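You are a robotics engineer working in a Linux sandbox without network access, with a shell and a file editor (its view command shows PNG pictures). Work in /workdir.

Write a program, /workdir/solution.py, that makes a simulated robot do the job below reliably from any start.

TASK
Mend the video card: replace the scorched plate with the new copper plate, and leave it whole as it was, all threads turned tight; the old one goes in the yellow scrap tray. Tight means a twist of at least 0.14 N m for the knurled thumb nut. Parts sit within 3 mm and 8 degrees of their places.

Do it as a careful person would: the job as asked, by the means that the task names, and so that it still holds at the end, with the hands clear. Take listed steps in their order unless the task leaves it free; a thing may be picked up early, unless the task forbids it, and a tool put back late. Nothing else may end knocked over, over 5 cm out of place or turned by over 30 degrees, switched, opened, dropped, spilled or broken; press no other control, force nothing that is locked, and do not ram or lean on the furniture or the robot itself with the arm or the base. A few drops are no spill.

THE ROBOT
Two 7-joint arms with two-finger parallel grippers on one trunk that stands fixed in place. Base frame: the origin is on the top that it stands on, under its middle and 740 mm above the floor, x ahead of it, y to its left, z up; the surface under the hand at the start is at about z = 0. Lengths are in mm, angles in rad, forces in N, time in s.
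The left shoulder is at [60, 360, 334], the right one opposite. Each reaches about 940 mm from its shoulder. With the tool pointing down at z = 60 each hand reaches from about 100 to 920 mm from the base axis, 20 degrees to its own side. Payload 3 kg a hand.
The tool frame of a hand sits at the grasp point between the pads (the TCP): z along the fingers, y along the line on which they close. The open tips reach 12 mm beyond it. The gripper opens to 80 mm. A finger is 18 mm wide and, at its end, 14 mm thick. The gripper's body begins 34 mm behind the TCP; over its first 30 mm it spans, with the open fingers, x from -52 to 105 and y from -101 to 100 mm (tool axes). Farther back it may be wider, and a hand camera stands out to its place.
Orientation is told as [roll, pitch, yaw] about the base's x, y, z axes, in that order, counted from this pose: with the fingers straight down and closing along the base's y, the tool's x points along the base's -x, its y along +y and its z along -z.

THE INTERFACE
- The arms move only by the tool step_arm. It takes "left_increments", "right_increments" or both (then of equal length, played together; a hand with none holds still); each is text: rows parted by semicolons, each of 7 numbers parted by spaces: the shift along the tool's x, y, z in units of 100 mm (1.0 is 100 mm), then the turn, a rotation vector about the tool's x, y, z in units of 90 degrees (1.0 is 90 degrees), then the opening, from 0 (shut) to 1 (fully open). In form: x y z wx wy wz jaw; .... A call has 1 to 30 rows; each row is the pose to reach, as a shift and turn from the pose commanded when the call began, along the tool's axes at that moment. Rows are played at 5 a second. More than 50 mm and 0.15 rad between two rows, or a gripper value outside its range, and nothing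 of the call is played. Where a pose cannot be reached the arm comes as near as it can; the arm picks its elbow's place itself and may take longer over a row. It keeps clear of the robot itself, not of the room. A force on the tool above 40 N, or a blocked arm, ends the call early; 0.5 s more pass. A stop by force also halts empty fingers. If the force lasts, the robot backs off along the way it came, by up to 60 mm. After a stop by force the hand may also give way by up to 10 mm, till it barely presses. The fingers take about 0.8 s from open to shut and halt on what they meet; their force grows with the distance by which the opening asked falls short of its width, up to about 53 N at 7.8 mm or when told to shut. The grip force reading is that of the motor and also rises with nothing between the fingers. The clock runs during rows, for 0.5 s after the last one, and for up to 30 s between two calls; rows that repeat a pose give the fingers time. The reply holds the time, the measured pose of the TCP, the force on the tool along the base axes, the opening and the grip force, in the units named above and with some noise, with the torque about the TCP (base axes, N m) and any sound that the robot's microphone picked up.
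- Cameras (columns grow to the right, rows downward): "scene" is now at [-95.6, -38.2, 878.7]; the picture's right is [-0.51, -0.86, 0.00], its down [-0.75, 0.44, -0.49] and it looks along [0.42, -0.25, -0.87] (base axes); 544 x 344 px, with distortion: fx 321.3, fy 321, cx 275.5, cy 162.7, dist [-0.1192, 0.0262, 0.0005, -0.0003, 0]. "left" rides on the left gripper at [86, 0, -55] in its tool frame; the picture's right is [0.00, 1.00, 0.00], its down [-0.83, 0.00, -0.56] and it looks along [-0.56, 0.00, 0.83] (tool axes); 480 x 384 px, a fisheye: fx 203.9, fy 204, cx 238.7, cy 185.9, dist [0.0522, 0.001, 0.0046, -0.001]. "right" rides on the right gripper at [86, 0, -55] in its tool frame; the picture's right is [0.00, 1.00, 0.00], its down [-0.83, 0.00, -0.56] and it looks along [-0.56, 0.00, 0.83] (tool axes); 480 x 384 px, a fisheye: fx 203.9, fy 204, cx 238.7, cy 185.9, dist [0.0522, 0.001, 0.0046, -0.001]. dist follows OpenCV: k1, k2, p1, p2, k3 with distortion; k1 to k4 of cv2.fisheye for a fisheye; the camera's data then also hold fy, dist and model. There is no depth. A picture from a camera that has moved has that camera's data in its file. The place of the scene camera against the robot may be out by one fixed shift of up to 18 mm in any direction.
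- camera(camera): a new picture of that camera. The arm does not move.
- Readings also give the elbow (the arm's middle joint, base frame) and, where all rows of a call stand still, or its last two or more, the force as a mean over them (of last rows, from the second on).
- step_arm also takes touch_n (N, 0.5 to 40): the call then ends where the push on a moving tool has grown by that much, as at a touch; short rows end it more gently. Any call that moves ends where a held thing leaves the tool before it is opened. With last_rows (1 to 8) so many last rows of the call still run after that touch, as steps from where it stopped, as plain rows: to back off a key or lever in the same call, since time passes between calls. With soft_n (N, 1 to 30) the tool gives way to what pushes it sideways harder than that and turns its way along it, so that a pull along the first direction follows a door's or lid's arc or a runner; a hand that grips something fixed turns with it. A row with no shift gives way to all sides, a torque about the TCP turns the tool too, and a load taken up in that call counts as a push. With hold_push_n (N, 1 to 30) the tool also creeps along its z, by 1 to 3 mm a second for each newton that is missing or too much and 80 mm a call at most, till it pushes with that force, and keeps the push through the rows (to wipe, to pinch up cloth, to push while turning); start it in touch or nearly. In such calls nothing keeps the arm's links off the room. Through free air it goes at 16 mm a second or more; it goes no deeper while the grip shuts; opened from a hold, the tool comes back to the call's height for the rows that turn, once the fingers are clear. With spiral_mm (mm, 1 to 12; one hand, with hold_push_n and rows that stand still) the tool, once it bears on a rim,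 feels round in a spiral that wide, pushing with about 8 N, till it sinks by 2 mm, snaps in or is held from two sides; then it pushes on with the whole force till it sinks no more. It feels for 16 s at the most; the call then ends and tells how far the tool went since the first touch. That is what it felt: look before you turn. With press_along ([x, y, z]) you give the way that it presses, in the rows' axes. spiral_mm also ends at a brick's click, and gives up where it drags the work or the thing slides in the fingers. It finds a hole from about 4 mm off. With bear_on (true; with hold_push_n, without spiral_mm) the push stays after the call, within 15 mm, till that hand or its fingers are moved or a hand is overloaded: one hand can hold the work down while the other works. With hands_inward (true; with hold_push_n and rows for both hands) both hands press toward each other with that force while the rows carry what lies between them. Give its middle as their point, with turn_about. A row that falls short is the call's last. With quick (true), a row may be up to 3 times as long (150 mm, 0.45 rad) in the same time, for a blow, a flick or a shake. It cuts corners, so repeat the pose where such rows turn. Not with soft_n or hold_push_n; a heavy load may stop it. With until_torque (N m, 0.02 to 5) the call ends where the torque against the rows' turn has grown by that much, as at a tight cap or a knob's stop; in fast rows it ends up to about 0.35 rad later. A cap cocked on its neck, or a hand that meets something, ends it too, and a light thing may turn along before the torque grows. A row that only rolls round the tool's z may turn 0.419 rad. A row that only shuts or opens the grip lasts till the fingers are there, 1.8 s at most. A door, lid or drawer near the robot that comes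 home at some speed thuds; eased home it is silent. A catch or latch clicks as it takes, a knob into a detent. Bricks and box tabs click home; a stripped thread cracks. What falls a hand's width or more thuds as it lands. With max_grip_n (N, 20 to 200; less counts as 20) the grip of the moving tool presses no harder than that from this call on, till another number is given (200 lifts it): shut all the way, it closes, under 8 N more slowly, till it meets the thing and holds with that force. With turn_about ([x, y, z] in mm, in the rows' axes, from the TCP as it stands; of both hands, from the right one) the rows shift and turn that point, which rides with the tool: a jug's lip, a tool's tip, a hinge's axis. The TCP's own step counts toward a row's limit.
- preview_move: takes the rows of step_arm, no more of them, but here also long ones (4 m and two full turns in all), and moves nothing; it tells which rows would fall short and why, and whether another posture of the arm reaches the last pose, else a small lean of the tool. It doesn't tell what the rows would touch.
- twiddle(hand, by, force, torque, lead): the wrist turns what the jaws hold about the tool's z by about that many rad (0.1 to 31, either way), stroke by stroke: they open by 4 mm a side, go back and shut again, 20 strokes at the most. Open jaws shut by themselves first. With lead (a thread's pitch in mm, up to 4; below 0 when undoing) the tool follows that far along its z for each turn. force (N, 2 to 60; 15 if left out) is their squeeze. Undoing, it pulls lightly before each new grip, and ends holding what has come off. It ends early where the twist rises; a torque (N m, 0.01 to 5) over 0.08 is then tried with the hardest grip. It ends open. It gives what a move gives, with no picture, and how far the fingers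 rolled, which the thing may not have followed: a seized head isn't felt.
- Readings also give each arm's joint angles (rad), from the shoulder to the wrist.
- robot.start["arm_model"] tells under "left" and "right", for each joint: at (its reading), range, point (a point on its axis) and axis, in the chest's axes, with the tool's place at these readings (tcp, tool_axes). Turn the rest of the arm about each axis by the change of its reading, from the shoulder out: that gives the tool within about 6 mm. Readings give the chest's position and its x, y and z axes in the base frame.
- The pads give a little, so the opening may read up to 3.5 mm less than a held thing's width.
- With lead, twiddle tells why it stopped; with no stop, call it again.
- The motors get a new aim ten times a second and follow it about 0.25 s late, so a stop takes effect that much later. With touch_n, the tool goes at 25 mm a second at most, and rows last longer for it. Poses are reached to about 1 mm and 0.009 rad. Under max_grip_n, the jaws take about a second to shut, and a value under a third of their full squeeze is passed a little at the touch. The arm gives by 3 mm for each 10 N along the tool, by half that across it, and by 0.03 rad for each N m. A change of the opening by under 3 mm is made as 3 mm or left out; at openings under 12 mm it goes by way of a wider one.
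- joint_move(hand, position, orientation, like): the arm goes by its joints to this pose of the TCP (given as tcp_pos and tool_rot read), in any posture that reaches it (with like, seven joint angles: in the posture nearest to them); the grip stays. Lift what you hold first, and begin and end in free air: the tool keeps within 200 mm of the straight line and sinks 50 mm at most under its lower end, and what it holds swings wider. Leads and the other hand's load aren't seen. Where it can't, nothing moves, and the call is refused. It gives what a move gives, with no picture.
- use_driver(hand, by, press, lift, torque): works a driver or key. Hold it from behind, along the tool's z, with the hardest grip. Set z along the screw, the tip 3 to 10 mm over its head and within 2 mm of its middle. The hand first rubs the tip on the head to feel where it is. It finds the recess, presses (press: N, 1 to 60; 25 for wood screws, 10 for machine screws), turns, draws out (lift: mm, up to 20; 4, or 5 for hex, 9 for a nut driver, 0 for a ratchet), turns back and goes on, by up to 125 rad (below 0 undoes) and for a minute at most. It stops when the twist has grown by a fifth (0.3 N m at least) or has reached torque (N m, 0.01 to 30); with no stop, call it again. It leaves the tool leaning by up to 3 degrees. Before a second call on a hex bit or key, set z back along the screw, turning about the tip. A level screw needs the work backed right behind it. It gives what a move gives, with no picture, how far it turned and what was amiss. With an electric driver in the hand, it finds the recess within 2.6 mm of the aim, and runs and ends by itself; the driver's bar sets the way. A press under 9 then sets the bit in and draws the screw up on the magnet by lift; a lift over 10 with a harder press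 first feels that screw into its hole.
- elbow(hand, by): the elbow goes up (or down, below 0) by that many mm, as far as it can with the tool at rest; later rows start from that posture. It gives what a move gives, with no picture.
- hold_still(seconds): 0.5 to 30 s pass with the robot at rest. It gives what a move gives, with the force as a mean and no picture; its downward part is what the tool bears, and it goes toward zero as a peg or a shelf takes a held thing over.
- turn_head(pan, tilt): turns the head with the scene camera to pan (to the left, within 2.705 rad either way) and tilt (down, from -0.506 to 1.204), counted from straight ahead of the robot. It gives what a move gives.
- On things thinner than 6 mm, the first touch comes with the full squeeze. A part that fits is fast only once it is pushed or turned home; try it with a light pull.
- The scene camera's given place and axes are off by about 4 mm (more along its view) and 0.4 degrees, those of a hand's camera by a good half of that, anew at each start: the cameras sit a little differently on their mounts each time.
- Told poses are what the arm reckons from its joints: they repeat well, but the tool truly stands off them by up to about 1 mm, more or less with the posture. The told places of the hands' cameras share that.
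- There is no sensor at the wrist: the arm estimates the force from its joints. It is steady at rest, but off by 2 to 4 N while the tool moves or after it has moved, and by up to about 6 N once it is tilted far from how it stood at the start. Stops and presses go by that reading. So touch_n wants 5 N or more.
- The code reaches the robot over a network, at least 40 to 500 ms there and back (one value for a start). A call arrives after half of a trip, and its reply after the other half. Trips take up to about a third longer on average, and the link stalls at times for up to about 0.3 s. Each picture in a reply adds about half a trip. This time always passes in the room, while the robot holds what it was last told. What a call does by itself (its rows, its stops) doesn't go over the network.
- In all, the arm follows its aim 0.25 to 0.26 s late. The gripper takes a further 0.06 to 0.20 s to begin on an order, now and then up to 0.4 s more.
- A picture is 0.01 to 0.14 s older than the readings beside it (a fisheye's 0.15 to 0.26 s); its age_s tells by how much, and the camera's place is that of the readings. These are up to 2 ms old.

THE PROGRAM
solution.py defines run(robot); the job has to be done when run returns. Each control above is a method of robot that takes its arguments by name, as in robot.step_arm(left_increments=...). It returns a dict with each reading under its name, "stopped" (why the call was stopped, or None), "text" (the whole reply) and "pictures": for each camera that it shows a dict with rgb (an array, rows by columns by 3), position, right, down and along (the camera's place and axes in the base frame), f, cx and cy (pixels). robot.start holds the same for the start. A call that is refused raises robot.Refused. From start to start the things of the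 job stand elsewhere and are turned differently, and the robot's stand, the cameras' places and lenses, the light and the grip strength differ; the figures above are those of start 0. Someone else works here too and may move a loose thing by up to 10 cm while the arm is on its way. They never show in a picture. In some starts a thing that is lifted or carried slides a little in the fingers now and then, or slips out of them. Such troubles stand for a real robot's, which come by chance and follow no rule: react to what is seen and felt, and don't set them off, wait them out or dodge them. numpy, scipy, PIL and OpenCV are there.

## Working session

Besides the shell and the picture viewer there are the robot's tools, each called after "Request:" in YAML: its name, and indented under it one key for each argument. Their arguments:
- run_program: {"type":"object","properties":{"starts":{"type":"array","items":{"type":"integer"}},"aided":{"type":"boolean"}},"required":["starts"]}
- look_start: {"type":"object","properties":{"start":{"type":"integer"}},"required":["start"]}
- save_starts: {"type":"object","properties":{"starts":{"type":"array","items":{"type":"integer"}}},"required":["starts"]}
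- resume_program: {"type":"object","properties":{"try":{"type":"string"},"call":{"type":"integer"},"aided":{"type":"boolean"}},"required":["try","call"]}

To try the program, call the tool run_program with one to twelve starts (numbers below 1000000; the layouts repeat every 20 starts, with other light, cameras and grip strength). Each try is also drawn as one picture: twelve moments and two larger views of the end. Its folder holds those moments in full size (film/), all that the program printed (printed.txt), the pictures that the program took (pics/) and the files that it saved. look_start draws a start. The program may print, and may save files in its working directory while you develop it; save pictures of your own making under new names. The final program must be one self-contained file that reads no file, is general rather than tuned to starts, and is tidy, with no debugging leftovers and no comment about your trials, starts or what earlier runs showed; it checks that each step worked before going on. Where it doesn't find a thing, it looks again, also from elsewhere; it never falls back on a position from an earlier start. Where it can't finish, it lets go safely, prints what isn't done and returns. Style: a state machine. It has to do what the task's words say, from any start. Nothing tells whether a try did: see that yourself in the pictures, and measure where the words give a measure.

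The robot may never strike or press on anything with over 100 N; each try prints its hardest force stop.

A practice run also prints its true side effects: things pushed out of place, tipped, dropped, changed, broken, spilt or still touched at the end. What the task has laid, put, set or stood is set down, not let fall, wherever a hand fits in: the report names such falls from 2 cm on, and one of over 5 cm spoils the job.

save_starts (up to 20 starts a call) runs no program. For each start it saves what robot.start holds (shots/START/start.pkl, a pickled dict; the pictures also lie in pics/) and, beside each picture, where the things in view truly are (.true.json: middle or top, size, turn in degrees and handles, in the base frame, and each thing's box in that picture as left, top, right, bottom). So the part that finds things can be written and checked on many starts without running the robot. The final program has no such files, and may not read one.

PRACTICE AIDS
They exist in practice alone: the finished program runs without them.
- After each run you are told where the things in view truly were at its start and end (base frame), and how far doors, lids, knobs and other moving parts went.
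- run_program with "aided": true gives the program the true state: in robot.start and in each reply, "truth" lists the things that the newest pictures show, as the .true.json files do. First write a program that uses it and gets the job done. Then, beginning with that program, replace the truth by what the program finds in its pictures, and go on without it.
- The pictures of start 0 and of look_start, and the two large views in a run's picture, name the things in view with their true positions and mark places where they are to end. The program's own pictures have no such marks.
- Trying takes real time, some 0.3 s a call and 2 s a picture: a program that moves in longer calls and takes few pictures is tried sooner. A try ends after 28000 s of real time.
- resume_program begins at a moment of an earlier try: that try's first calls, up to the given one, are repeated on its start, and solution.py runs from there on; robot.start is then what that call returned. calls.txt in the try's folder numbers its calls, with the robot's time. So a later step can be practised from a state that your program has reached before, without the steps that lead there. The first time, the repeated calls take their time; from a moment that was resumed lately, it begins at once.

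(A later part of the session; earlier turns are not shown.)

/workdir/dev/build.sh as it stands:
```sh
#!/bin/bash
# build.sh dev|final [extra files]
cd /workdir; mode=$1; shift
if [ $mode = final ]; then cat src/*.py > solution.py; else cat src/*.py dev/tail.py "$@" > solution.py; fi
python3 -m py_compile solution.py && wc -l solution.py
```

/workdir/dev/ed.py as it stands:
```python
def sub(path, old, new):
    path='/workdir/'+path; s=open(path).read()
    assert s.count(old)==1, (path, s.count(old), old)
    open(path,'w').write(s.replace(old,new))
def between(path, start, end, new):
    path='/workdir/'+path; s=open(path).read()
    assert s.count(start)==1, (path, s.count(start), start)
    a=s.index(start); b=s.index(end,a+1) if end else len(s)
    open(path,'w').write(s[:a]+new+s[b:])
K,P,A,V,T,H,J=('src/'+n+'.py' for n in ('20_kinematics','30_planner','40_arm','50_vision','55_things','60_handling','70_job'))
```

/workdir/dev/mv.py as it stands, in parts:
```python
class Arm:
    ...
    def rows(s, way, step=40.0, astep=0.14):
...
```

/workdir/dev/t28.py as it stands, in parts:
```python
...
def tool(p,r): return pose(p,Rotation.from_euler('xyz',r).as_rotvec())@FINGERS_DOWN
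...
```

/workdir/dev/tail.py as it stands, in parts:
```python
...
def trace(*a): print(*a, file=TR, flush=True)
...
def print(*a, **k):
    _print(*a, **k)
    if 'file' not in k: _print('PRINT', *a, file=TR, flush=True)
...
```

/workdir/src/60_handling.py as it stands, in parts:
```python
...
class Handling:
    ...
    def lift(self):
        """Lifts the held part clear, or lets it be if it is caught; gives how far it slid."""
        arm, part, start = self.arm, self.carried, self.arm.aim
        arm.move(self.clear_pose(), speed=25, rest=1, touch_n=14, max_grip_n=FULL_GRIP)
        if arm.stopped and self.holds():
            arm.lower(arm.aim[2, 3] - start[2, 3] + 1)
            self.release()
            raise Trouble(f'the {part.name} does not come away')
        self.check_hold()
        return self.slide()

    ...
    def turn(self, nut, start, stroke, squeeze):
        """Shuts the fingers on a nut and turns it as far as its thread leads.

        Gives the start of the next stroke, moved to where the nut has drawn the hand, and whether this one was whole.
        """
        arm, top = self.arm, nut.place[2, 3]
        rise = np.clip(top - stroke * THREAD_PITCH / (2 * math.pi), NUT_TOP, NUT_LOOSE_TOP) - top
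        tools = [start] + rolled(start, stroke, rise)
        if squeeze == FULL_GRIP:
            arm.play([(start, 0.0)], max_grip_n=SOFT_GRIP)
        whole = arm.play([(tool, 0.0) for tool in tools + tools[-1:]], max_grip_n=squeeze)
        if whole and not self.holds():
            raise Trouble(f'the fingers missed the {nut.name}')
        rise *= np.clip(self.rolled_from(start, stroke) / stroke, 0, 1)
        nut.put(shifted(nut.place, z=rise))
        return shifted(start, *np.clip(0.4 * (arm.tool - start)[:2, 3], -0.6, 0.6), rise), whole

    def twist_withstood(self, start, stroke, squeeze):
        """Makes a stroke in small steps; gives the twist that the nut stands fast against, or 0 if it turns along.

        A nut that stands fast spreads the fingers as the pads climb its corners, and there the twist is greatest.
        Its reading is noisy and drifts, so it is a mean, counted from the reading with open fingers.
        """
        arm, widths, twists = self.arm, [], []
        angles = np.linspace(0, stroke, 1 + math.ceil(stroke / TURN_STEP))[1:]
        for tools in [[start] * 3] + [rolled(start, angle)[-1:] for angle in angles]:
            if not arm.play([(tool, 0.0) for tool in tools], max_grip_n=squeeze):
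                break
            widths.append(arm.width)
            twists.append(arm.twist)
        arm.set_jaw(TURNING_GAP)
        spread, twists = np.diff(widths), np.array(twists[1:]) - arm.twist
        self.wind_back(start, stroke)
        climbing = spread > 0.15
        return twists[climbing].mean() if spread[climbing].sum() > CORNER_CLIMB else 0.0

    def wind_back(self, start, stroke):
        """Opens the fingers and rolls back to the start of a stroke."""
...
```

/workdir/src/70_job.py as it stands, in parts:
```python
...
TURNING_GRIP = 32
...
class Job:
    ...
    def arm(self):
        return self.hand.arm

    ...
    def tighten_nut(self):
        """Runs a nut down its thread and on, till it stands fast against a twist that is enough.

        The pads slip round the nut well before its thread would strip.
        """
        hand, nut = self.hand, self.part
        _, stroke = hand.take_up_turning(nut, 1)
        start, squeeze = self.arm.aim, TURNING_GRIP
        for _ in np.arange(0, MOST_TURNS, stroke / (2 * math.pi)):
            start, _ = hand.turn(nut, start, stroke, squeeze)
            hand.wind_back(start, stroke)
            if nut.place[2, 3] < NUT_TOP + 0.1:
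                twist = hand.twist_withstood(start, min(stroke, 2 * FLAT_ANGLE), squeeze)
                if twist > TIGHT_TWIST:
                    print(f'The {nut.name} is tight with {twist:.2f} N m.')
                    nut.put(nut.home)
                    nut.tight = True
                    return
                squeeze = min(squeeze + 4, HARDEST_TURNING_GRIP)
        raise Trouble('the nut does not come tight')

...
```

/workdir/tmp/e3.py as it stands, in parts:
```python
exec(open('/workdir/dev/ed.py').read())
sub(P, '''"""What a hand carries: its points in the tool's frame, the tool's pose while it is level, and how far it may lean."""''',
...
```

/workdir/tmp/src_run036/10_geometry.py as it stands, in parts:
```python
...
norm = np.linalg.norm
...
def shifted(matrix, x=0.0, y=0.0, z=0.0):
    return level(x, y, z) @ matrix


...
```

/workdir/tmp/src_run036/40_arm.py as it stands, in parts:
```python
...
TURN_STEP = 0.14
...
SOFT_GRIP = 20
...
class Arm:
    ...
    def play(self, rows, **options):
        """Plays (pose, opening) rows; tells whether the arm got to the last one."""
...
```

```bash
cd /workdir && sed -n 1250,1326p runs/039_start122/trace.txt | sed -E 's/\[ *-?[0-9.]+ +-?[0-9.]+ +-?[0-9.]+ +-?[0-9.]+ +-?[0-9.]+ +-?[0-9.]+ +-?[0-9.]+ *\]//; s/stops so far: [0-9]+, the hardest at [0-9]+ N//; s/\(the readings.*//; s/max_grip_n/g/' | cut -c1-220; sed -n 1200,1206p runs/039_start122/trace.txt | cut -c1-260
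```

```text
   #590 t1424 r rows14  [243.8, -366.1, 69.4] [-0.002, -0.197, -2.359] F [1.3, -1.9, 1.2] Mz -0.07 w 31.6   
   #591 t1428 r rows14 {'g': 32} [242.5, -364.0, 70.1] [-0.002, -0.201, 2.36] F [-2.2, 13.4, 0.1] Mz 0.32 w 18.9   
   #592 t1432 r rows14  [242.9, -365.8, 70.1] [-0.002, -0.201, -2.359] F [1.0, -0.9, 0.6] Mz -0.07 w 31.8   
   #593 t1437 r rows14 {'g': 32} [243.1, -363.9, 70.0] [0.0, -0.199, 2.355] F [1.5, 6.7, 9.3] Mz 0.13 w 18.5   
   #594 t1442 r rows14  [242.4, -364.9, 69.2] [-0.003, -0.201, -2.354] F [2.6, -0.3, 2.6] Mz 0.15 w 31.6   
   #595 t1446 r rows14 {'g': 32} [242.0, -363.1, 69.5] [0.003, -0.201, 2.345] F [-1.3, 6.1, 1.1] Mz -0.03 w 18.5   
   #596 t1451 r rows14  [242.1, -364.6, 69.2] [-0.002, -0.197, -2.353] F [1.9, 0.4, 0.1] Mz -0.2 w 32.5   
   #597 t1455 r rows14 {'g': 32} [241.1, -362.4, 69.5] [0.002, -0.197, 2.355] F [-1.1, 9.9, 7.7] Mz 0.05 w 18.5   
   #598 t1459 r rows14  [241.5, -364.0, 68.4] [-0.004, -0.199, -2.358] F [2.8, -0.8, 2.1] Mz -0.17 w 31.6   
   #599 t1464 r rows14 {'g': 32} [241.0, -362.3, 68.9] [0.002, -0.201, 2.349] F [1.2, 9.1, 1.6] Mz -0.03 w 18.5   
   #600 t1468 r rows14  [240.6, -363.6, 69.1] [0.004, -0.199, -2.358] F [2.0, 0.5, 0.1] Mz -0.07 w 31.5   
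   #601 t1473 r rows14 {'g': 32} [240.0, -361.0, 69.1] [0.003, -0.199, 2.347] F [-1.7, 9.7, 2.1] Mz -0.02 w 18.5   
   #602 t1477 r rows14  [240.2, -363.1, 68.6] [-0.003, -0.197, -2.36] F [1.3, -1.4, 1.6] Mz -0.22 w 31.5   
   #603 t1480 r rows3 {'g': 32} [244.4, -367.0, 68.6] [0.005, -0.199, -2.365] F [12.7, -13.7, 5.0] Mz -0.31 w 18.7   
   #604 t1480 r rows1 {'g': 32} [245.0, -366.1, 68.9] [0.001, -0.199, -2.48] F [14.9, -14.5, 1.4] Mz -0.03 w 19.0   
   #605 t1482 r rows1 {'g': 32} [246.0, -365.5, 68.7] [0.003, -0.192, -2.616] F [17.9, -11.2, 0.6] Mz 0.24 w 19.6   
   #606 t1483 r rows1 {'g': 32} [245.7, -365.8, 68.7] [0.003, -0.199, -2.74] F [17.0, -12.3, 2.7] Mz 0.04 w 19.9   
   #607 t1484 r rows1 {'g': 32} [245.4, -366.1, 68.6] [0.004, -0.194, -2.871] F [15.9, -11.8, 2.2] Mz -0.02 w 19.9   
   #608 t1485 r rows1 {'g': 32} [244.4, -366.1, 68.7] [0.005, -0.196, -3.005] F [13.4, -13.6, 1.0] Mz 0.0 w 19.6   
   #609 t1486 r rows1 {'g': 32} [243.3, -366.3, 68.6] [0.0, -0.194, 3.14] F [10.2, -12.1, 0.9] Mz -0.03 w 18.9   
   #610 t1487 r rows1 {'g': 32} [242.6, -365.9, 68.9] [0.002, -0.197, 3.014] F [8.5, -13.5, 1.7] Mz 0.04 w 18.9   
   #611 t1489 r rows1 {'g': 32} [241.5, -365.4, 69.1] [0.001, -0.201, 2.883] F [4.6, -8.1, 0.3] Mz 0.05 w 19.6   
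   #612 t1490 r rows1 {'g': 32} [240.7, -364.7, 68.9] [0.004, -0.199, 2.757] F [2.4, -6.9, 2.0] Mz -0.08 w 19.9   
   #613 t1490 r rows1 {'g': 32} [240.8, -363.7, 68.9] [0.005, -0.199, 2.62] F [4.0, -4.0, 1.7] Mz 0.09 w 19.9   
   #614 t1492 r rows1 {'g': 32} [240.3, -362.4, 68.9] [0.002, -0.201, 2.484] F [2.1, 2.2, 0.5] Mz 0.11 w 19.4   
   #615 t1492 r rows1 {'g': 32} [239.8, -361.0, 68.8] [0.005, -0.201, 2.347] F [3.4, 7.6, 1.2] Mz 0.0 w 18.5   
   #616 t1494 r rows3  [239.8, -360.9, 68.8] [0.005, -0.201, 2.346] F [2.0, -3.2, 1.4] Mz -0.01 w 31.6   
   #617 t1498 r rows14  [240.4, -362.7, 68.9] [-0.002, -0.199, -2.358] F [2.3, 0.3, 1.1] Mz -0.13 w 31.6   
   #618 t1502 r rows14 {'g': 36} [239.5, -360.8, 69.4] [0.005, -0.199, 2.356] F [-0.3, 10.0, 5.8] Mz 0.21 w 19.4   
   #619 t1507 r rows14  [239.9, -362.9, 69.2] [0.004, -0.202, -2.361] F [1.4, 0.1, 1.0] Mz -0.2 w 32.3   
   #620 t1509 r rows3 {'g': 36} [244.1, -367.2, 68.5] [0.005, -0.201, -2.358] F [14.3, -17.4, 4.5] Mz -0.02 w 20.1   
   #621 t1510 r rows3  [244.2, -367.2, 68.5] [0.004, -0.201, -2.358] F [0.9, 0.2, 1.5] Mz 0.19 w 32.0   
   #622 t1512 r rows3  [239.8, -361.2, 69.6] [0.0, -0.199, -2.363] F [14.1, -17.7, -0.5] Mz -0.15 w 34.3   
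   #623 t1513 r rows14 {'g': 40} [242.7, -364.9, 69.3] [0.005, -0.199, -2.363] F [1.4, 0.2, 0.9] Mz -0.14 w 29.8    | stopped in row 1 (right hand): the force on the tool passed its limit at 57 N 
   #624 t1514 r rows3  [241.5, -362.6, 69.3] [0.007, -0.199, -2.361] F [1.4, -0.2, 1.8] Mz -0.28 w 32.6   
   #625 t1516 r rows3 {'g': 40} [245.2, -366.2, 69.4] [0.007, -0.199, -2.361] F [15.4, -19.9, 0.6] Mz -0.26 w 20.1   
   #626 t1517 r rows1 {'g': 40} [245.9, -365.4, 69.5] [0.003, -0.197, -2.475] F [15.4, -19.4, -2.3] Mz 0.0 w 19.7   
   #627 t1518 r rows1 {'g': 40} [247.3, -365.0, 69.6] [0.002, -0.199, -2.611] F [16.3, -10.6, 6.5] Mz -0.11 w 19.2   
   #628 t1520 r rows3  [247.4, -365.0, 69.6] [0.002, -0.199, -2.622] F [1.0, -0.7, 0.9] Mz -0.11 w 32.1   
   #629 t1522 r rows4  [236.4, -364.5, 69.5] [0.004, -0.202, -2.377] F [7.3, -17.9, 0.5] Mz -0.22 w 34.0   
   #630 t1523 r rows14 {'g': 40} [240.4, -368.0, 69.1] [0.003, -0.204, -2.379] F [2.1, -2.3, 1.9] Mz -0.13 w 29.1    | stopped in row 1 (right hand): the force on the tool passed its limit at 52 N 
   #631 t1524 r rows3  [240.2, -362.8, 69.2] [0.007, -0.206, -2.358] F [0.8, -1.9, 1.2] Mz -0.27 w 32.1   
   #632 t1526 r rows3 {'g': 40} [244.7, -366.9, 69.3] [0.007, -0.206, -2.356] F [13.9, -13.8, 13.8] Mz -0.05 w 20.1   
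   #633 t1527 r rows1 {'g': 40} [245.2, -366.0, 69.3] [0.003, -0.203, -2.475] F [14.2, -12.0, 9.0] Mz 0.18 w 19.7   
   #634 t1528 r rows1 {'g': 40} [246.1, -365.5, 69.5] [0.002, -0.197, -2.608] F [19.9, -11.8, 1.1] Mz 0.31 w 19.2   
   #635 t1529 r rows1 {'g': 40} [246.9, -365.3, 69.3] [0.003, -0.197, -2.74] F [19.5, -9.8, 0.7] Mz -0.32 w 18.5   
   #636 t1531 r rows3  [246.9, -365.3, 69.2] [0.003, -0.199, -2.74] F [-0.9, 0.4, 2.5] Mz -0.26 w 32.5   
   #637 t1533 r rows5  [235.9, -364.8, 69.9] [0.007, -0.208, -2.379] F [8.5, -17.2, 1.1] Mz -0.49 w 34.7   
   #638 t1534 r rows14 {'g': 40} [240.9, -369.4, 70.1] [0.011, -0.209, -2.376] F [0.9, -1.0, 0.8] Mz -0.21 w 26.0    | stopped in row 1 (right hand): the force on the tool passed its limit at 53 N 
   #639 t1536 r rows3  [241.2, -364.0, 69.0] [-0.002, -0.201, -2.361] F [0.7, 0.1, 1.2] Mz 0.0 w 32.0   
   #640 t1538 r rows3 {'g': 40} [244.3, -367.0, 69.1] [0.002, -0.199, -2.363] F [13.8, -16.0, -6.5] Mz -0.24 w 20.1   
   #641 t1538 r rows1 {'g': 40} [245.0, -366.3, 69.2] [0.002, -0.197, -2.477] F [15.9, -15.6, -4.1] Mz 0.0 w 19.7   
   #642 t1539 r rows1 {'g': 40} [245.9, -365.9, 69.0] [0.002, -0.195, -2.611] F [16.6, -11.3, 2.0] Mz -0.07 w 19.4   
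   #643 t1540 r rows1 {'g': 40} [247.0, -365.4, 69.1] [0.004, -0.197, -2.743] F [17.6, -5.5, 7.7] Mz -0.03 w 18.5   
   #644 t1543 r rows3  [247.0, -365.4, 69.1] [0.004, -0.199, -2.745] F [0.9, -1.0, 0.8] Mz -0.01 w 32.5   
   #645 t1545 r rows5  [233.0, -367.0, 69.8] [0.0, -0.208, -2.384] F [0.7, -20.8, 0.0] Mz -0.64 w 34.2   
   #646 t1546 r rows3  [243.0, -359.1, 69.1] [-0.002, -0.197, -2.346] F [2.2, -6.5, -0.7] Mz -0.12 w 32.8   
   #647 t1548 r rows14 {'g': 40} [254.8, -364.2, 69.5] [0.005, -0.174, -2.976] F [5.8, 0.1, 1.3] Mz -0.03 w 18.2    | stopped in row 8 (right hand): the force on the tool passed its limit at 51 N 
   #648 t1552 r rows7  [240.4, -364.5, 69.2] [-0.007, -0.204, -2.359] F [1.6, -1.3, 0.8] Mz -0.04 w 32.1   
   #649 t1554 r rows3 {'g': 40} [243.9, -367.5, 69.5] [-0.003, -0.204, -2.363] F [12.1, -15.3, 3.8] Mz 0.15 w 20.1   
   #650 t1555 r rows1 {'g': 40} [244.4, -366.8, 69.4] [0.0, -0.202, -2.48] F [11.5, -14.2, 9.2] Mz 0.19 w 19.7   
   #651 t1556 r rows1 {'g': 40} [245.5, -366.0, 69.3] [-0.002, -0.203, -2.614] F [14.2, -8.7, 1.6] Mz -0.07 w 19.4   
   #652 t1557 r rows1 {'g': 40} [246.1, -365.6, 69.4] [0.002, -0.199, -2.745] F [17.7, -11.2, 4.6] Mz 0.24 w 18.5   
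   #653 t1558 r rows1 {'g': 40} [246.1, -365.7, 69.4] [0.0, -0.201, -2.866] F [17.5, -13.5, -0.3] Mz 0.25 w 18.5   
   #654 t1558 r rows1 {'g': 40} [246.1, -365.9, 69.4] [0.001, -0.199, -2.991] F [18.3, -9.5, 3.5] Mz 0.46 w 18.5   
   #655 t1560 r rows1 {'g': 40} [245.6, -366.3, 69.3] [0.0, -0.201, -3.129] F [18.7, -9.8, 0.8] Mz 0.31 w 19.0   
   #656 t1560 r rows1 {'g': 40} [244.5, -366.2, 69.4] [0.003, -0.201, 3.025] F [14.7, -12.4, 1.4] Mz 0.5 w 19.6   
   #657 t1562 r rows1 {'g': 40} [243.3, -365.7, 69.6] [0.004, -0.203, 2.892] F [9.2, -8.4, 0.9] Mz 0.33 w 19.9   
   #658 t1562 r rows1 {'g': 40} [242.2, -365.0, 69.3] [0.002, -0.201, 2.756] F [6.0, -5.7, 1.0] Mz 0.35 w 19.9   
   #659 t1563 r rows1 {'g': 40} [241.5, -364.0, 69.4] [0.009, -0.199, 2.613] F [4.8, -0.7, 4.7] Mz -0.06 w 19.4   
   #660 t1564 r rows1 {'g': 40} [240.8, -362.7, 69.3] [0.007, -0.202, 2.483] F [2.6, 5.1, 0.7] Mz -0.1 w 18.7   
   #661 t1565 r rows1 {'g': 40} [241.0, -362.2, 69.3] [0.004, -0.204, 2.367] F [1.7, 4.1, 2.7] Mz 0.29 w 18.5   
   #662 t1568 r rows3  [241.0, -362.2, 69.3] [0.002, -0.204, 2.367] F [1.1, -1.1, 2.2] Mz -0.04 w 31.6   
   #663 t1571 r rows14  [240.8, -363.7, 68.9] [-0.004, -0.203, -2.36] F [0.5, -0.9, 0.9] Mz -0.17 w 31.6   
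PRINT The first nut is tight with 0.42 N m.
== INSPECT None right t1571
   #664 t1572 r rows3  [250.7, -364.5, 114.7] [-0.004, -0.203, -2.36] F [0.9, -1.3, 0.3] Mz -0.21 w 31.6   
  fit NUT 1 [ 246.46 -367.37   81.      0.     -0.     -0.28] q0.78 moved [ 0.31 -0.06 -0.    0.   -0.    0.  ]
   #541 t1230 r rows1  [246.0, -367.7, 105.1] [-0.004, -0.203, -2.362] F [2.3, 0.4, 1.4] Mz -0.21 w 38.4 [-0.49  0.14  0.73  2.77  2.71 -0.48 -0.13]  stops so far: 1, the hardest at 40 N
   #542 t1233 r rows11 {'touch_n': 7} [245.3, -367.0, 74.8] [-0.004, -0.203, -2.362] F [1.7, -1.2, 1.6] Mz -0.12 w 38.4 [-0.33  0.25  0.63  2.79  2.51 -0.41  0.14]  stops so far: 1, the hardest at 40 N
   #543 t1234 r rows3  [246.9, -367.6, 74.8] [0.004, -0.197, -2.361] F [2.4, -0.6, 1.3] Mz 0.06 w 38.4 [-0.32  0.24  0.62  2.79  2.5  -0.4   0.15]  stops so far: 1, the hardest at 40 N
   #544 t1236 r rows3  [245.9, -367.3, 73.9] [0.004, -0.197, -2.361] F [1.9, 0.7, 2.0] Mz -0.16 w 38.4 [-0.31  0.25  0.62  2.8   2.49 -0.4   0.16]  stops so far: 1, the hardest at 40 N
   #545 t1240 r rows14 {'max_grip_n': 32} [244.5, -365.8, 73.6] [0.004, -0.202, 2.351] F [-1.6, 4.8, 2.3] Mz 0.09 w 19.6 [-0.96  0.32  0.89  2.75  2.81 -0.37  1.03]  stops so far: 1, the hardest at 40 N
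   #546 t1244 r rows14  [245.6, -367.0, 74.4] [-0.003, -0.199, -2.361] F [2.0, -0.2, 2.0] Mz -0.24 w 31.6 [-0.71  0.35  1.05  2.85  2.22 -0.48  0.47]  stops so far: 1, the hardest at 40 N
```

```bash
cd /workdir && f() { sed -n $2p runs/039_start$1/trace.txt | sed -E 's/\[ *-?[0-9.]+ +-?[0-9.]+ +-?[0-9.]+ +-?[0-9.]+ +-?[0-9.]+ +-?[0-9.]+ +-?[0-9.]+ *\]//; s/stops so far: [0-9]+, the hardest at [0-9]+ N//; s/\(the readings.*//; s/max_grip_n/g/' | cut -c1-250; echo; }; f 125 409,426; f 122 368,386; f 122 412,429
```

```text
  slide 1.37 [  0.23   0.    -7.9  180.     0.     0.  ]
  plans 3 0.1s  slack 28.5
   #334 t697 l rows13  [195.9, -14.9, 92.3] [0.0, -0.002, -0.524] F [0.5, -0.1, 0.8] Mz -0.03 w 20.1   
   #335 picture 44 nut [195.0, 156.0, 64.0] y-110.0 t0; nut [197.0, -16.0, 89.0] y13.0 t0
  fit NUT 1 [196.31 -15.17 101.55  -0.04   0.01 149.98] q0.90 moved [-0.74  0.02  1.35  0.   -0.09  0.  ]
  slide 1.54 [  0.23   0.    -7.9  180.     0.     0.  ]
   #336 t698 l rows3 {'touch_n': 7} [195.9, -14.9, 86.1] [0.0, -0.002, -0.524] F [1.6, 0.8, 1.4] Mz 0.0 w 20.1   
   #337 t700 l rows3  [196.0, -14.9, 85.1] [0.0, -0.002, -0.524] F [-0.2, 0.2, 1.1] Mz -0.08 w 20.1   
   #338 t701 l rows3  [196.4, -15.6, 85.5] [0.0, -0.002, -0.524] F [0.1, 0.0, 0.8] Mz -0.05 w 20.1   
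   #339 t702 l rows3  [195.6, -15.1, 85.4] [-0.002, 0.005, -0.524] F [0.7, 1.5, 1.0] Mz -0.06 w 20.1   
   #340 t704 l rows3  [196.3, -15.3, 85.9] [0.0, -0.002, -0.524] F [0.1, 0.8, 0.2] Mz -0.06 w 20.1   
   #341 t705 l rows8 {'touch_n': 5.0} [196.9, -15.2, 82.4] [0.0, -0.002, -0.524] F [0.4, -0.3, 1.4] Mz 0.03 w 20.1   stopped in row 5 (left hand): the force on the tool changed by as much as was asked; the commanded pose now lies on the row's line, a
   #342 t709 l rows3 {'hold_push_n': 5.0, 'spiral_mm': 3} [194.4, -14.5, 72.6] [0.0, -0.002, -0.524] F [0.2, -0.2, 1.7] Mz 0.08 w 20.1   the left tool went since the first touch: [-1.8, 0.6, -9.2] |  | stopped in row 3 (left hand): the force on the t
  insert True over -0.50 [ 1.78  0.24 -0.5   0.    0.11 -0.04]
   #343 t710 l rows3  [194.4, -14.5, 72.6] [0.0, -0.002, -0.524] F [0.9, 0.0, 1.6] Mz 0.09 w 38.0   
   #344 t712 l rows6  [194.2, -14.3, 115.1] [0.0, -0.003, -0.524] F [-0.5, -0.2, -0.3] Mz 0.02 w 38.0   
   #345 picture 45 nut [195.0, 156.0, 64.0] y-110.0 t0; nut [195.0, -16.0, 68.0] y13.0 t0
  fit NUT 1 [195.3  -14.95  81.    -0.    -0.   150.01] q1.00 moved [ 0.52  0.18 -0.   -0.   -0.    0.  ]

   #311 t722 r rows9 {'touch_n': 14, 'g': 200} [353.0, -229.9, 70.1] [0.003, 0.248, 1.559] F [1.9, -1.0, -0.5] Mz -0.14 w 57.5   
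   #312 picture 33 sink [246.0, -279.0, 30.0] y-90.0 t0; fan [246.0, -246.0, 42.0] y-90.0 t0; fan [246.0, -312.0, 42.0] y-90.0 t0; shroud [352.0, -282.0, 53.0] y-91.0 t0
  fit SHROUD 1 [ 352.55 -282.67   68.05   -0.25   -0.14  -90.94] q1.00 moved [ 0.36  0.21  0.96  0.1  -0.36 -0.22]
  slide 1.64 [ 50.07  -0.    15.78 178.6    0.    22.44]
  plans 3 0.1s  slack 9.0
   #314 t726 r rows11  [247.1, -228.8, 108.2] [0.002, 0.246, 1.566] F [2.3, -1.6, -0.2] Mz -0.2 w 57.5   
   #315 picture 34 sink [246.0, -279.0, 30.0] y-90.0 t0; fan [246.0, -246.0, 42.0] y-90.0 t0; fan [246.0, -312.0, 42.0] y-90.0 t0; shroud [246.0, -281.0, 91.0] y-90.0 t0
  fit SHROUD 1 [ 247.31 -281.6   106.26   -0.14   -0.08  -90.54] q1.00 moved [ 0.39  0.5   1.18  0.08 -0.37 -0.23]
  slide 1.87 [ 50.07  -0.    15.78 178.6    0.    22.44]
   #316 t727 r rows3 {'touch_n': 7} [247.3, -228.4, 101.3] [0.002, 0.248, 1.566] F [2.7, -0.9, 2.5] Mz 0.0 w 57.5   
   #317 t728 r rows3  [246.2, -229.2, 101.5] [0.002, 0.246, 1.566] F [2.5, -0.4, 0.1] Mz -0.07 w 57.5   
   #318 t730 r rows3  [247.0, -228.8, 101.4] [-0.002, 0.253, 1.566] F [2.2, -1.5, 1.2] Mz -0.13 w 57.5   
   #319 t731 r rows8 {'touch_n': 5.0} [246.6, -228.6, 97.7] [-0.002, 0.253, 1.566] F [1.5, 0.2, 1.2] Mz -0.13 w 57.5    | stopped in row 4 (right hand): the force on the tool changed by as much as was asked; the commanded pose now lies on the row's l
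   #320 t739 r rows3 {'hold_push_n': 5.0, 'spiral_mm': 3} [245.0, -227.4, 58.1] [-0.023, 0.288, 1.562] F [2.3, 0.3, 1.1] Mz -0.21 w 57.5   the right tool went since the first touch: [-1.6, 1.2, -39.6] |  | stopped in row 3 (right hand): it sank and b
   #321 t742 r rows12 {'touch_n': 14, 'g': 200} [244.5, -227.6, 110.0] [-0.023, 0.288, 1.56] F [2.5, -0.4, -2.5] Mz -0.1 w 57.5   
   #322 picture 35 sink [246.0, -279.0, 30.0] y-90.0 t0; fan [246.0, -246.0, 42.0] y-90.0 t0; fan [246.0, -312.0, 42.0] y-90.0 t0; shroud [245.0, -280.0, 95.0] y-90.0 t3
  fit SHROUD 1 [ 244.67 -280.18  109.65   -0.8    -2.85  -90.4 ] q1.00 moved [ 0.11  0.39  0.54  0.04 -0.14 -0.15]
  slide 0.79 [ 50.07  -0.    15.78 178.6    0.    22.44]
PRINT Trouble at "put the heat sink and the shroud back": the shroud does not go into its place.

   #343 picture 38 sink [246.0, -279.0, 30.0] y-90.0 t0; fan [246.0, -246.0, 42.0] y-90.0 t0; fan [246.0, -312.0, 42.0] y-90.0 t0; shroud [337.0, -72.0, 53.0] y-30.0 t0
  fit SHROUD 1 [338.   -73.56  68.06  -0.11  -0.29 -30.26] q1.00 moved [ 0.79 -0.41  0.86  0.08 -0.31  0.57]
  slide 1.66 [ 49.76  -0.    15.7  178.6    0.    22.44]
  plans 4 0.1s  slack 9.0
   #345 t783 r rows15  [247.0, -228.8, 107.9] [-0.002, 0.246, 1.564] F [1.9, -0.3, -0.6] Mz -0.15 w 57.5   
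   #346 picture 39 sink [246.0, -279.0, 30.0] y-90.0 t0; fan [246.0, -246.0, 42.0] y-90.0 t0; fan [246.0, -312.0, 42.0] y-90.0 t0; shroud [247.0, -280.0, 91.0] y-90.0 t0
  fit SHROUD 1 [ 247.44 -280.61  105.92   -0.03   -0.22  -89.82] q1.00 moved [-0.28  0.76  1.12  0.01 -0.39  0.54]
  slide 1.76 [ 49.76  -0.    15.7  178.6    0.    22.44]
   #347 t785 r rows3 {'touch_n': 7} [246.7, -229.1, 101.7] [-0.003, 0.246, 1.565] F [1.1, 0.3, 1.0] Mz -0.03 w 57.5   
   #348 t786 r rows3  [246.6, -229.2, 101.4] [0.005, 0.251, 1.567] F [1.5, -0.9, 1.3] Mz -0.07 w 57.5   
   #349 t789 r rows8 {'touch_n': 5.0} [246.7, -228.6, 93.2] [0.005, 0.264, 1.567] F [2.0, -0.3, 2.1] Mz -0.21 w 57.5    | stopped in row 8 (right hand): the force on the tool changed by as much as was asked; the commanded pose now lies on the row's l
   #350 t797 r rows3 {'hold_push_n': 5.0, 'spiral_mm': 3} [245.3, -227.7, 59.5] [-0.007, 0.285, 1.559] F [3.5, -1.2, 1.6] Mz -0.09 w 57.5   the right tool went since the first touch: [-1.4, 0.9, -34.2] |  | stopped in row 3 (right hand): it sank and 
   #351 t800 r rows12 {'touch_n': 14, 'g': 200} [245.0, -227.8, 110.0] [-0.007, 0.285, 1.559] F [2.8, -1.2, -0.9] Mz -0.31 w 57.5   
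   #352 picture 40 sink [246.0, -279.0, 30.0] y-90.0 t0; fan [246.0, -246.0, 42.0] y-90.0 t0; fan [246.0, -312.0, 42.0] y-90.0 t0; shroud [245.0, -280.0, 96.0] y-90.0 t4
  fit SHROUD 1 [ 245.3  -279.36  111.58   -3.17   -3.65  -90.17] q0.99 moved [-0.51  0.82  2.67 -0.05 -2.33  0.36]
   #353 t802 r rows3  [244.9, -227.8, 111.1] [-0.007, 0.285, 1.559] F [2.0, -0.8, -1.0] Mz -0.22 w 57.5   
  slide 6.55 [ 49.92  -0.    12.98 179.02   0.    18.8 ]
PRINT Trouble at "put the heat sink and the shroud back": the shroud does not go into its place.
```

```bash
cd /workdir && python3 - <<'EOF'
exec(open('/workdir/dev/ed.py').read())
sub(H, """        Gives the start of the next stroke, moved to where the nut has drawn the hand, and whether this one was whole.
""", """        Gives the start of the next stroke, moved to where the nut has drawn the hand, and whether this one was whole.
        The nut draws it only along the line on which the fingers close.
""")
sub(H, """        return shifted(start, *np.clip(0.4 * (arm.tool - start)[:2, 3], -0.6, 0.6), rise), whole
""", """        closing = arm.tool[:2, 1]
        drawn = closing * np.clip(0.4 * (arm.tool - start)[:2, 3] @ closing, -0.6, 0.6)
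        return shifted(start, *drawn, rise), whole
""")
sub(H, """        angles = np.linspace(0, stroke, 1 + math.ceil(stroke / TURN_STEP))[1:]
""", """        angles = np.linspace(0, stroke, 1 + math.ceil(stroke / TURN_STEP))[1:]
        arm.play([(start, 0.0)], max_grip_n=SOFT_GRIP)
""")
sub(J, """            start, _ = hand.turn(nut, start, stroke, squeeze)
            hand.wind_back(start, stroke)
            if nut""", """            start, _ = hand.turn(nut, start, stroke, TURNING_GRIP)
            hand.wind_back(start, stroke)
            if nut""")
EOF
cat > dev/dr.py <<'EOF'
import re,glob,sys,numpy as np
for d in sorted(glob.glob('runs/%s_start*'%sys.argv[1])):
    L=open(d+'/trace.txt').read().split('\n'); segs=[]
    for l in L:
        if l.startswith('=='): segs.append([l])
        elif segs: segs[-1].append(l)
    out=[]
    for s in segs:
        if not s[0].startswith(('== TIGHTEN','== UNDO')): continue
        R=[]
        for l in s:
            m=re.search(r'rows(\d+) (\{[^}]*\})? ?\[([^\]]*)\] \[[^\]]*\] F \[([^\]]*)\] Mz (\S+) w (\S+)',l)
            if m: R.append((int(m[1]),m[2] or '',np.array(eval(m[3])),np.array(eval(m[4])),float(m[6])))
        back=[r[2] for r in R if not r[1] and r[0]>3 and 30<r[4]<35]
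        shut=[np.linalg.norm(r[3][:2]) for r in R if 'max_grip' in r[1]]
        stops=sum('passed its limit' in l for l in s)
        if len(back)>2: out.append('%s drift %.1f F%2.0f%s'%(s[0][3],np.linalg.norm((back[-1]-back[0])[:2]),max(shut),' !%d'%stops if stops else '   '))
    print(d[-3:],' | '.join(out))
EOF
python3 dev/dr.py 039; echo; python3 dev/dr.py 036
```

```text
109 U drift 0.8 F 5    | U drift 0.1 F 5    | T drift 0.1 F 8    | T drift 0.9 F 6   
113 U drift 1.9 F15    | U drift 2.5 F11    | T drift 3.5 F29    | T drift 1.6 F12 !1
118 U drift 0.6 F 9    | U drift 1.4 F10    | T drift 2.4 F13    | T drift 1.6 F10   
119 U drift 1.1 F 5    | U drift 1.2 F 7    | T drift 2.5 F 9    | T drift 1.4 F 6   
122 U drift 0.7 F 6 !1 | U drift 1.4 F 8    | T drift 2.1 F12    | T drift 5.8 F25 !4
124 U drift 1.1 F 5    | U drift 0.9 F 4    | T drift 4.8 F18    | T drift 0.6 F10   
125 U drift 0.6 F 3    | U drift 0.8 F 6    | T drift 5.0 F18    | T drift 1.4 F 8   
130 U drift 1.4 F11    | U drift 1.2 F 6    | T drift 0.9 F 9    | T drift 3.6 F23   
131 U drift 1.5 F 6    | U drift 1.8 F 6    | T drift 1.9 F10    | T drift 0.9 F10   
135 U drift 2.6 F 9 !1 | U drift 2.0 F 6    | T drift 1.7 F 9    | T drift 4.6 F25   
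136 U drift 1.6 F 8 !2 | U drift 1.0 F 5    | T drift 0.6 F25    | T drift 1.8 F 6   
139 U drift 0.8 F 9    | U drift 0.0 F 6    | T drift 2.5 F 7    | T drift 2.0 F 7   

120 U drift 0.8 F 6 !1 | U drift 1.1 F 7    | T drift 1.9 F10    | T drift 2.3 F 6   
121 U drift 1.2 F10 !1 | U drift 0.6 F12    | T drift 1.3 F 7    | T drift 1.6 F 8   
122 U drift 0.5 F 6 !1 | U drift 0.9 F 7    | T drift 2.6 F11    | T drift 3.2 F 8   
123 U drift 0.3 F 8    | U drift 0.9 F 9    | T drift 1.9 F10    | T drift 2.5 F10   
124 U drift 0.1 F 7    | U drift 0.5 F 3    | T drift 1.2 F 7    | T drift 0.6 F22   
125 U drift 0.8 F 6    | U drift 1.0 F 5    | T drift 1.6 F 9    | T drift 0.4 F 5   
130 U drift 2.4 F 9    | U drift 0.8 F 7    | T drift 1.2 F 9    | T drift 1.1 F 7   
131 U drift 1.0 F 7    | U drift 2.3 F 6    | T drift 2.8 F 9    | T drift 0.2 F 6   
135 U drift 4.0 F 9    | U drift 0.8 F12    | T drift 2.1 F 9    | T drift 4.1 F 9   
136 U drift 0.4 F 7    | U drift 1.6 F 6    | T drift 1.1 F 6    | T drift 2.0 F 5   
138 U drift 1.8 F 8    | U drift 1.0 F 6    | T drift 2.6 F13    | T drift 1.1 F 7   
139 U drift 0.7 F 6    | U drift 0.5 F 4    | T drift 2.5 F10    | T drift 0.6 F 9   
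```

```bash
cd /workdir && dev/build.sh dev
```

```text
2317 solution.py
```

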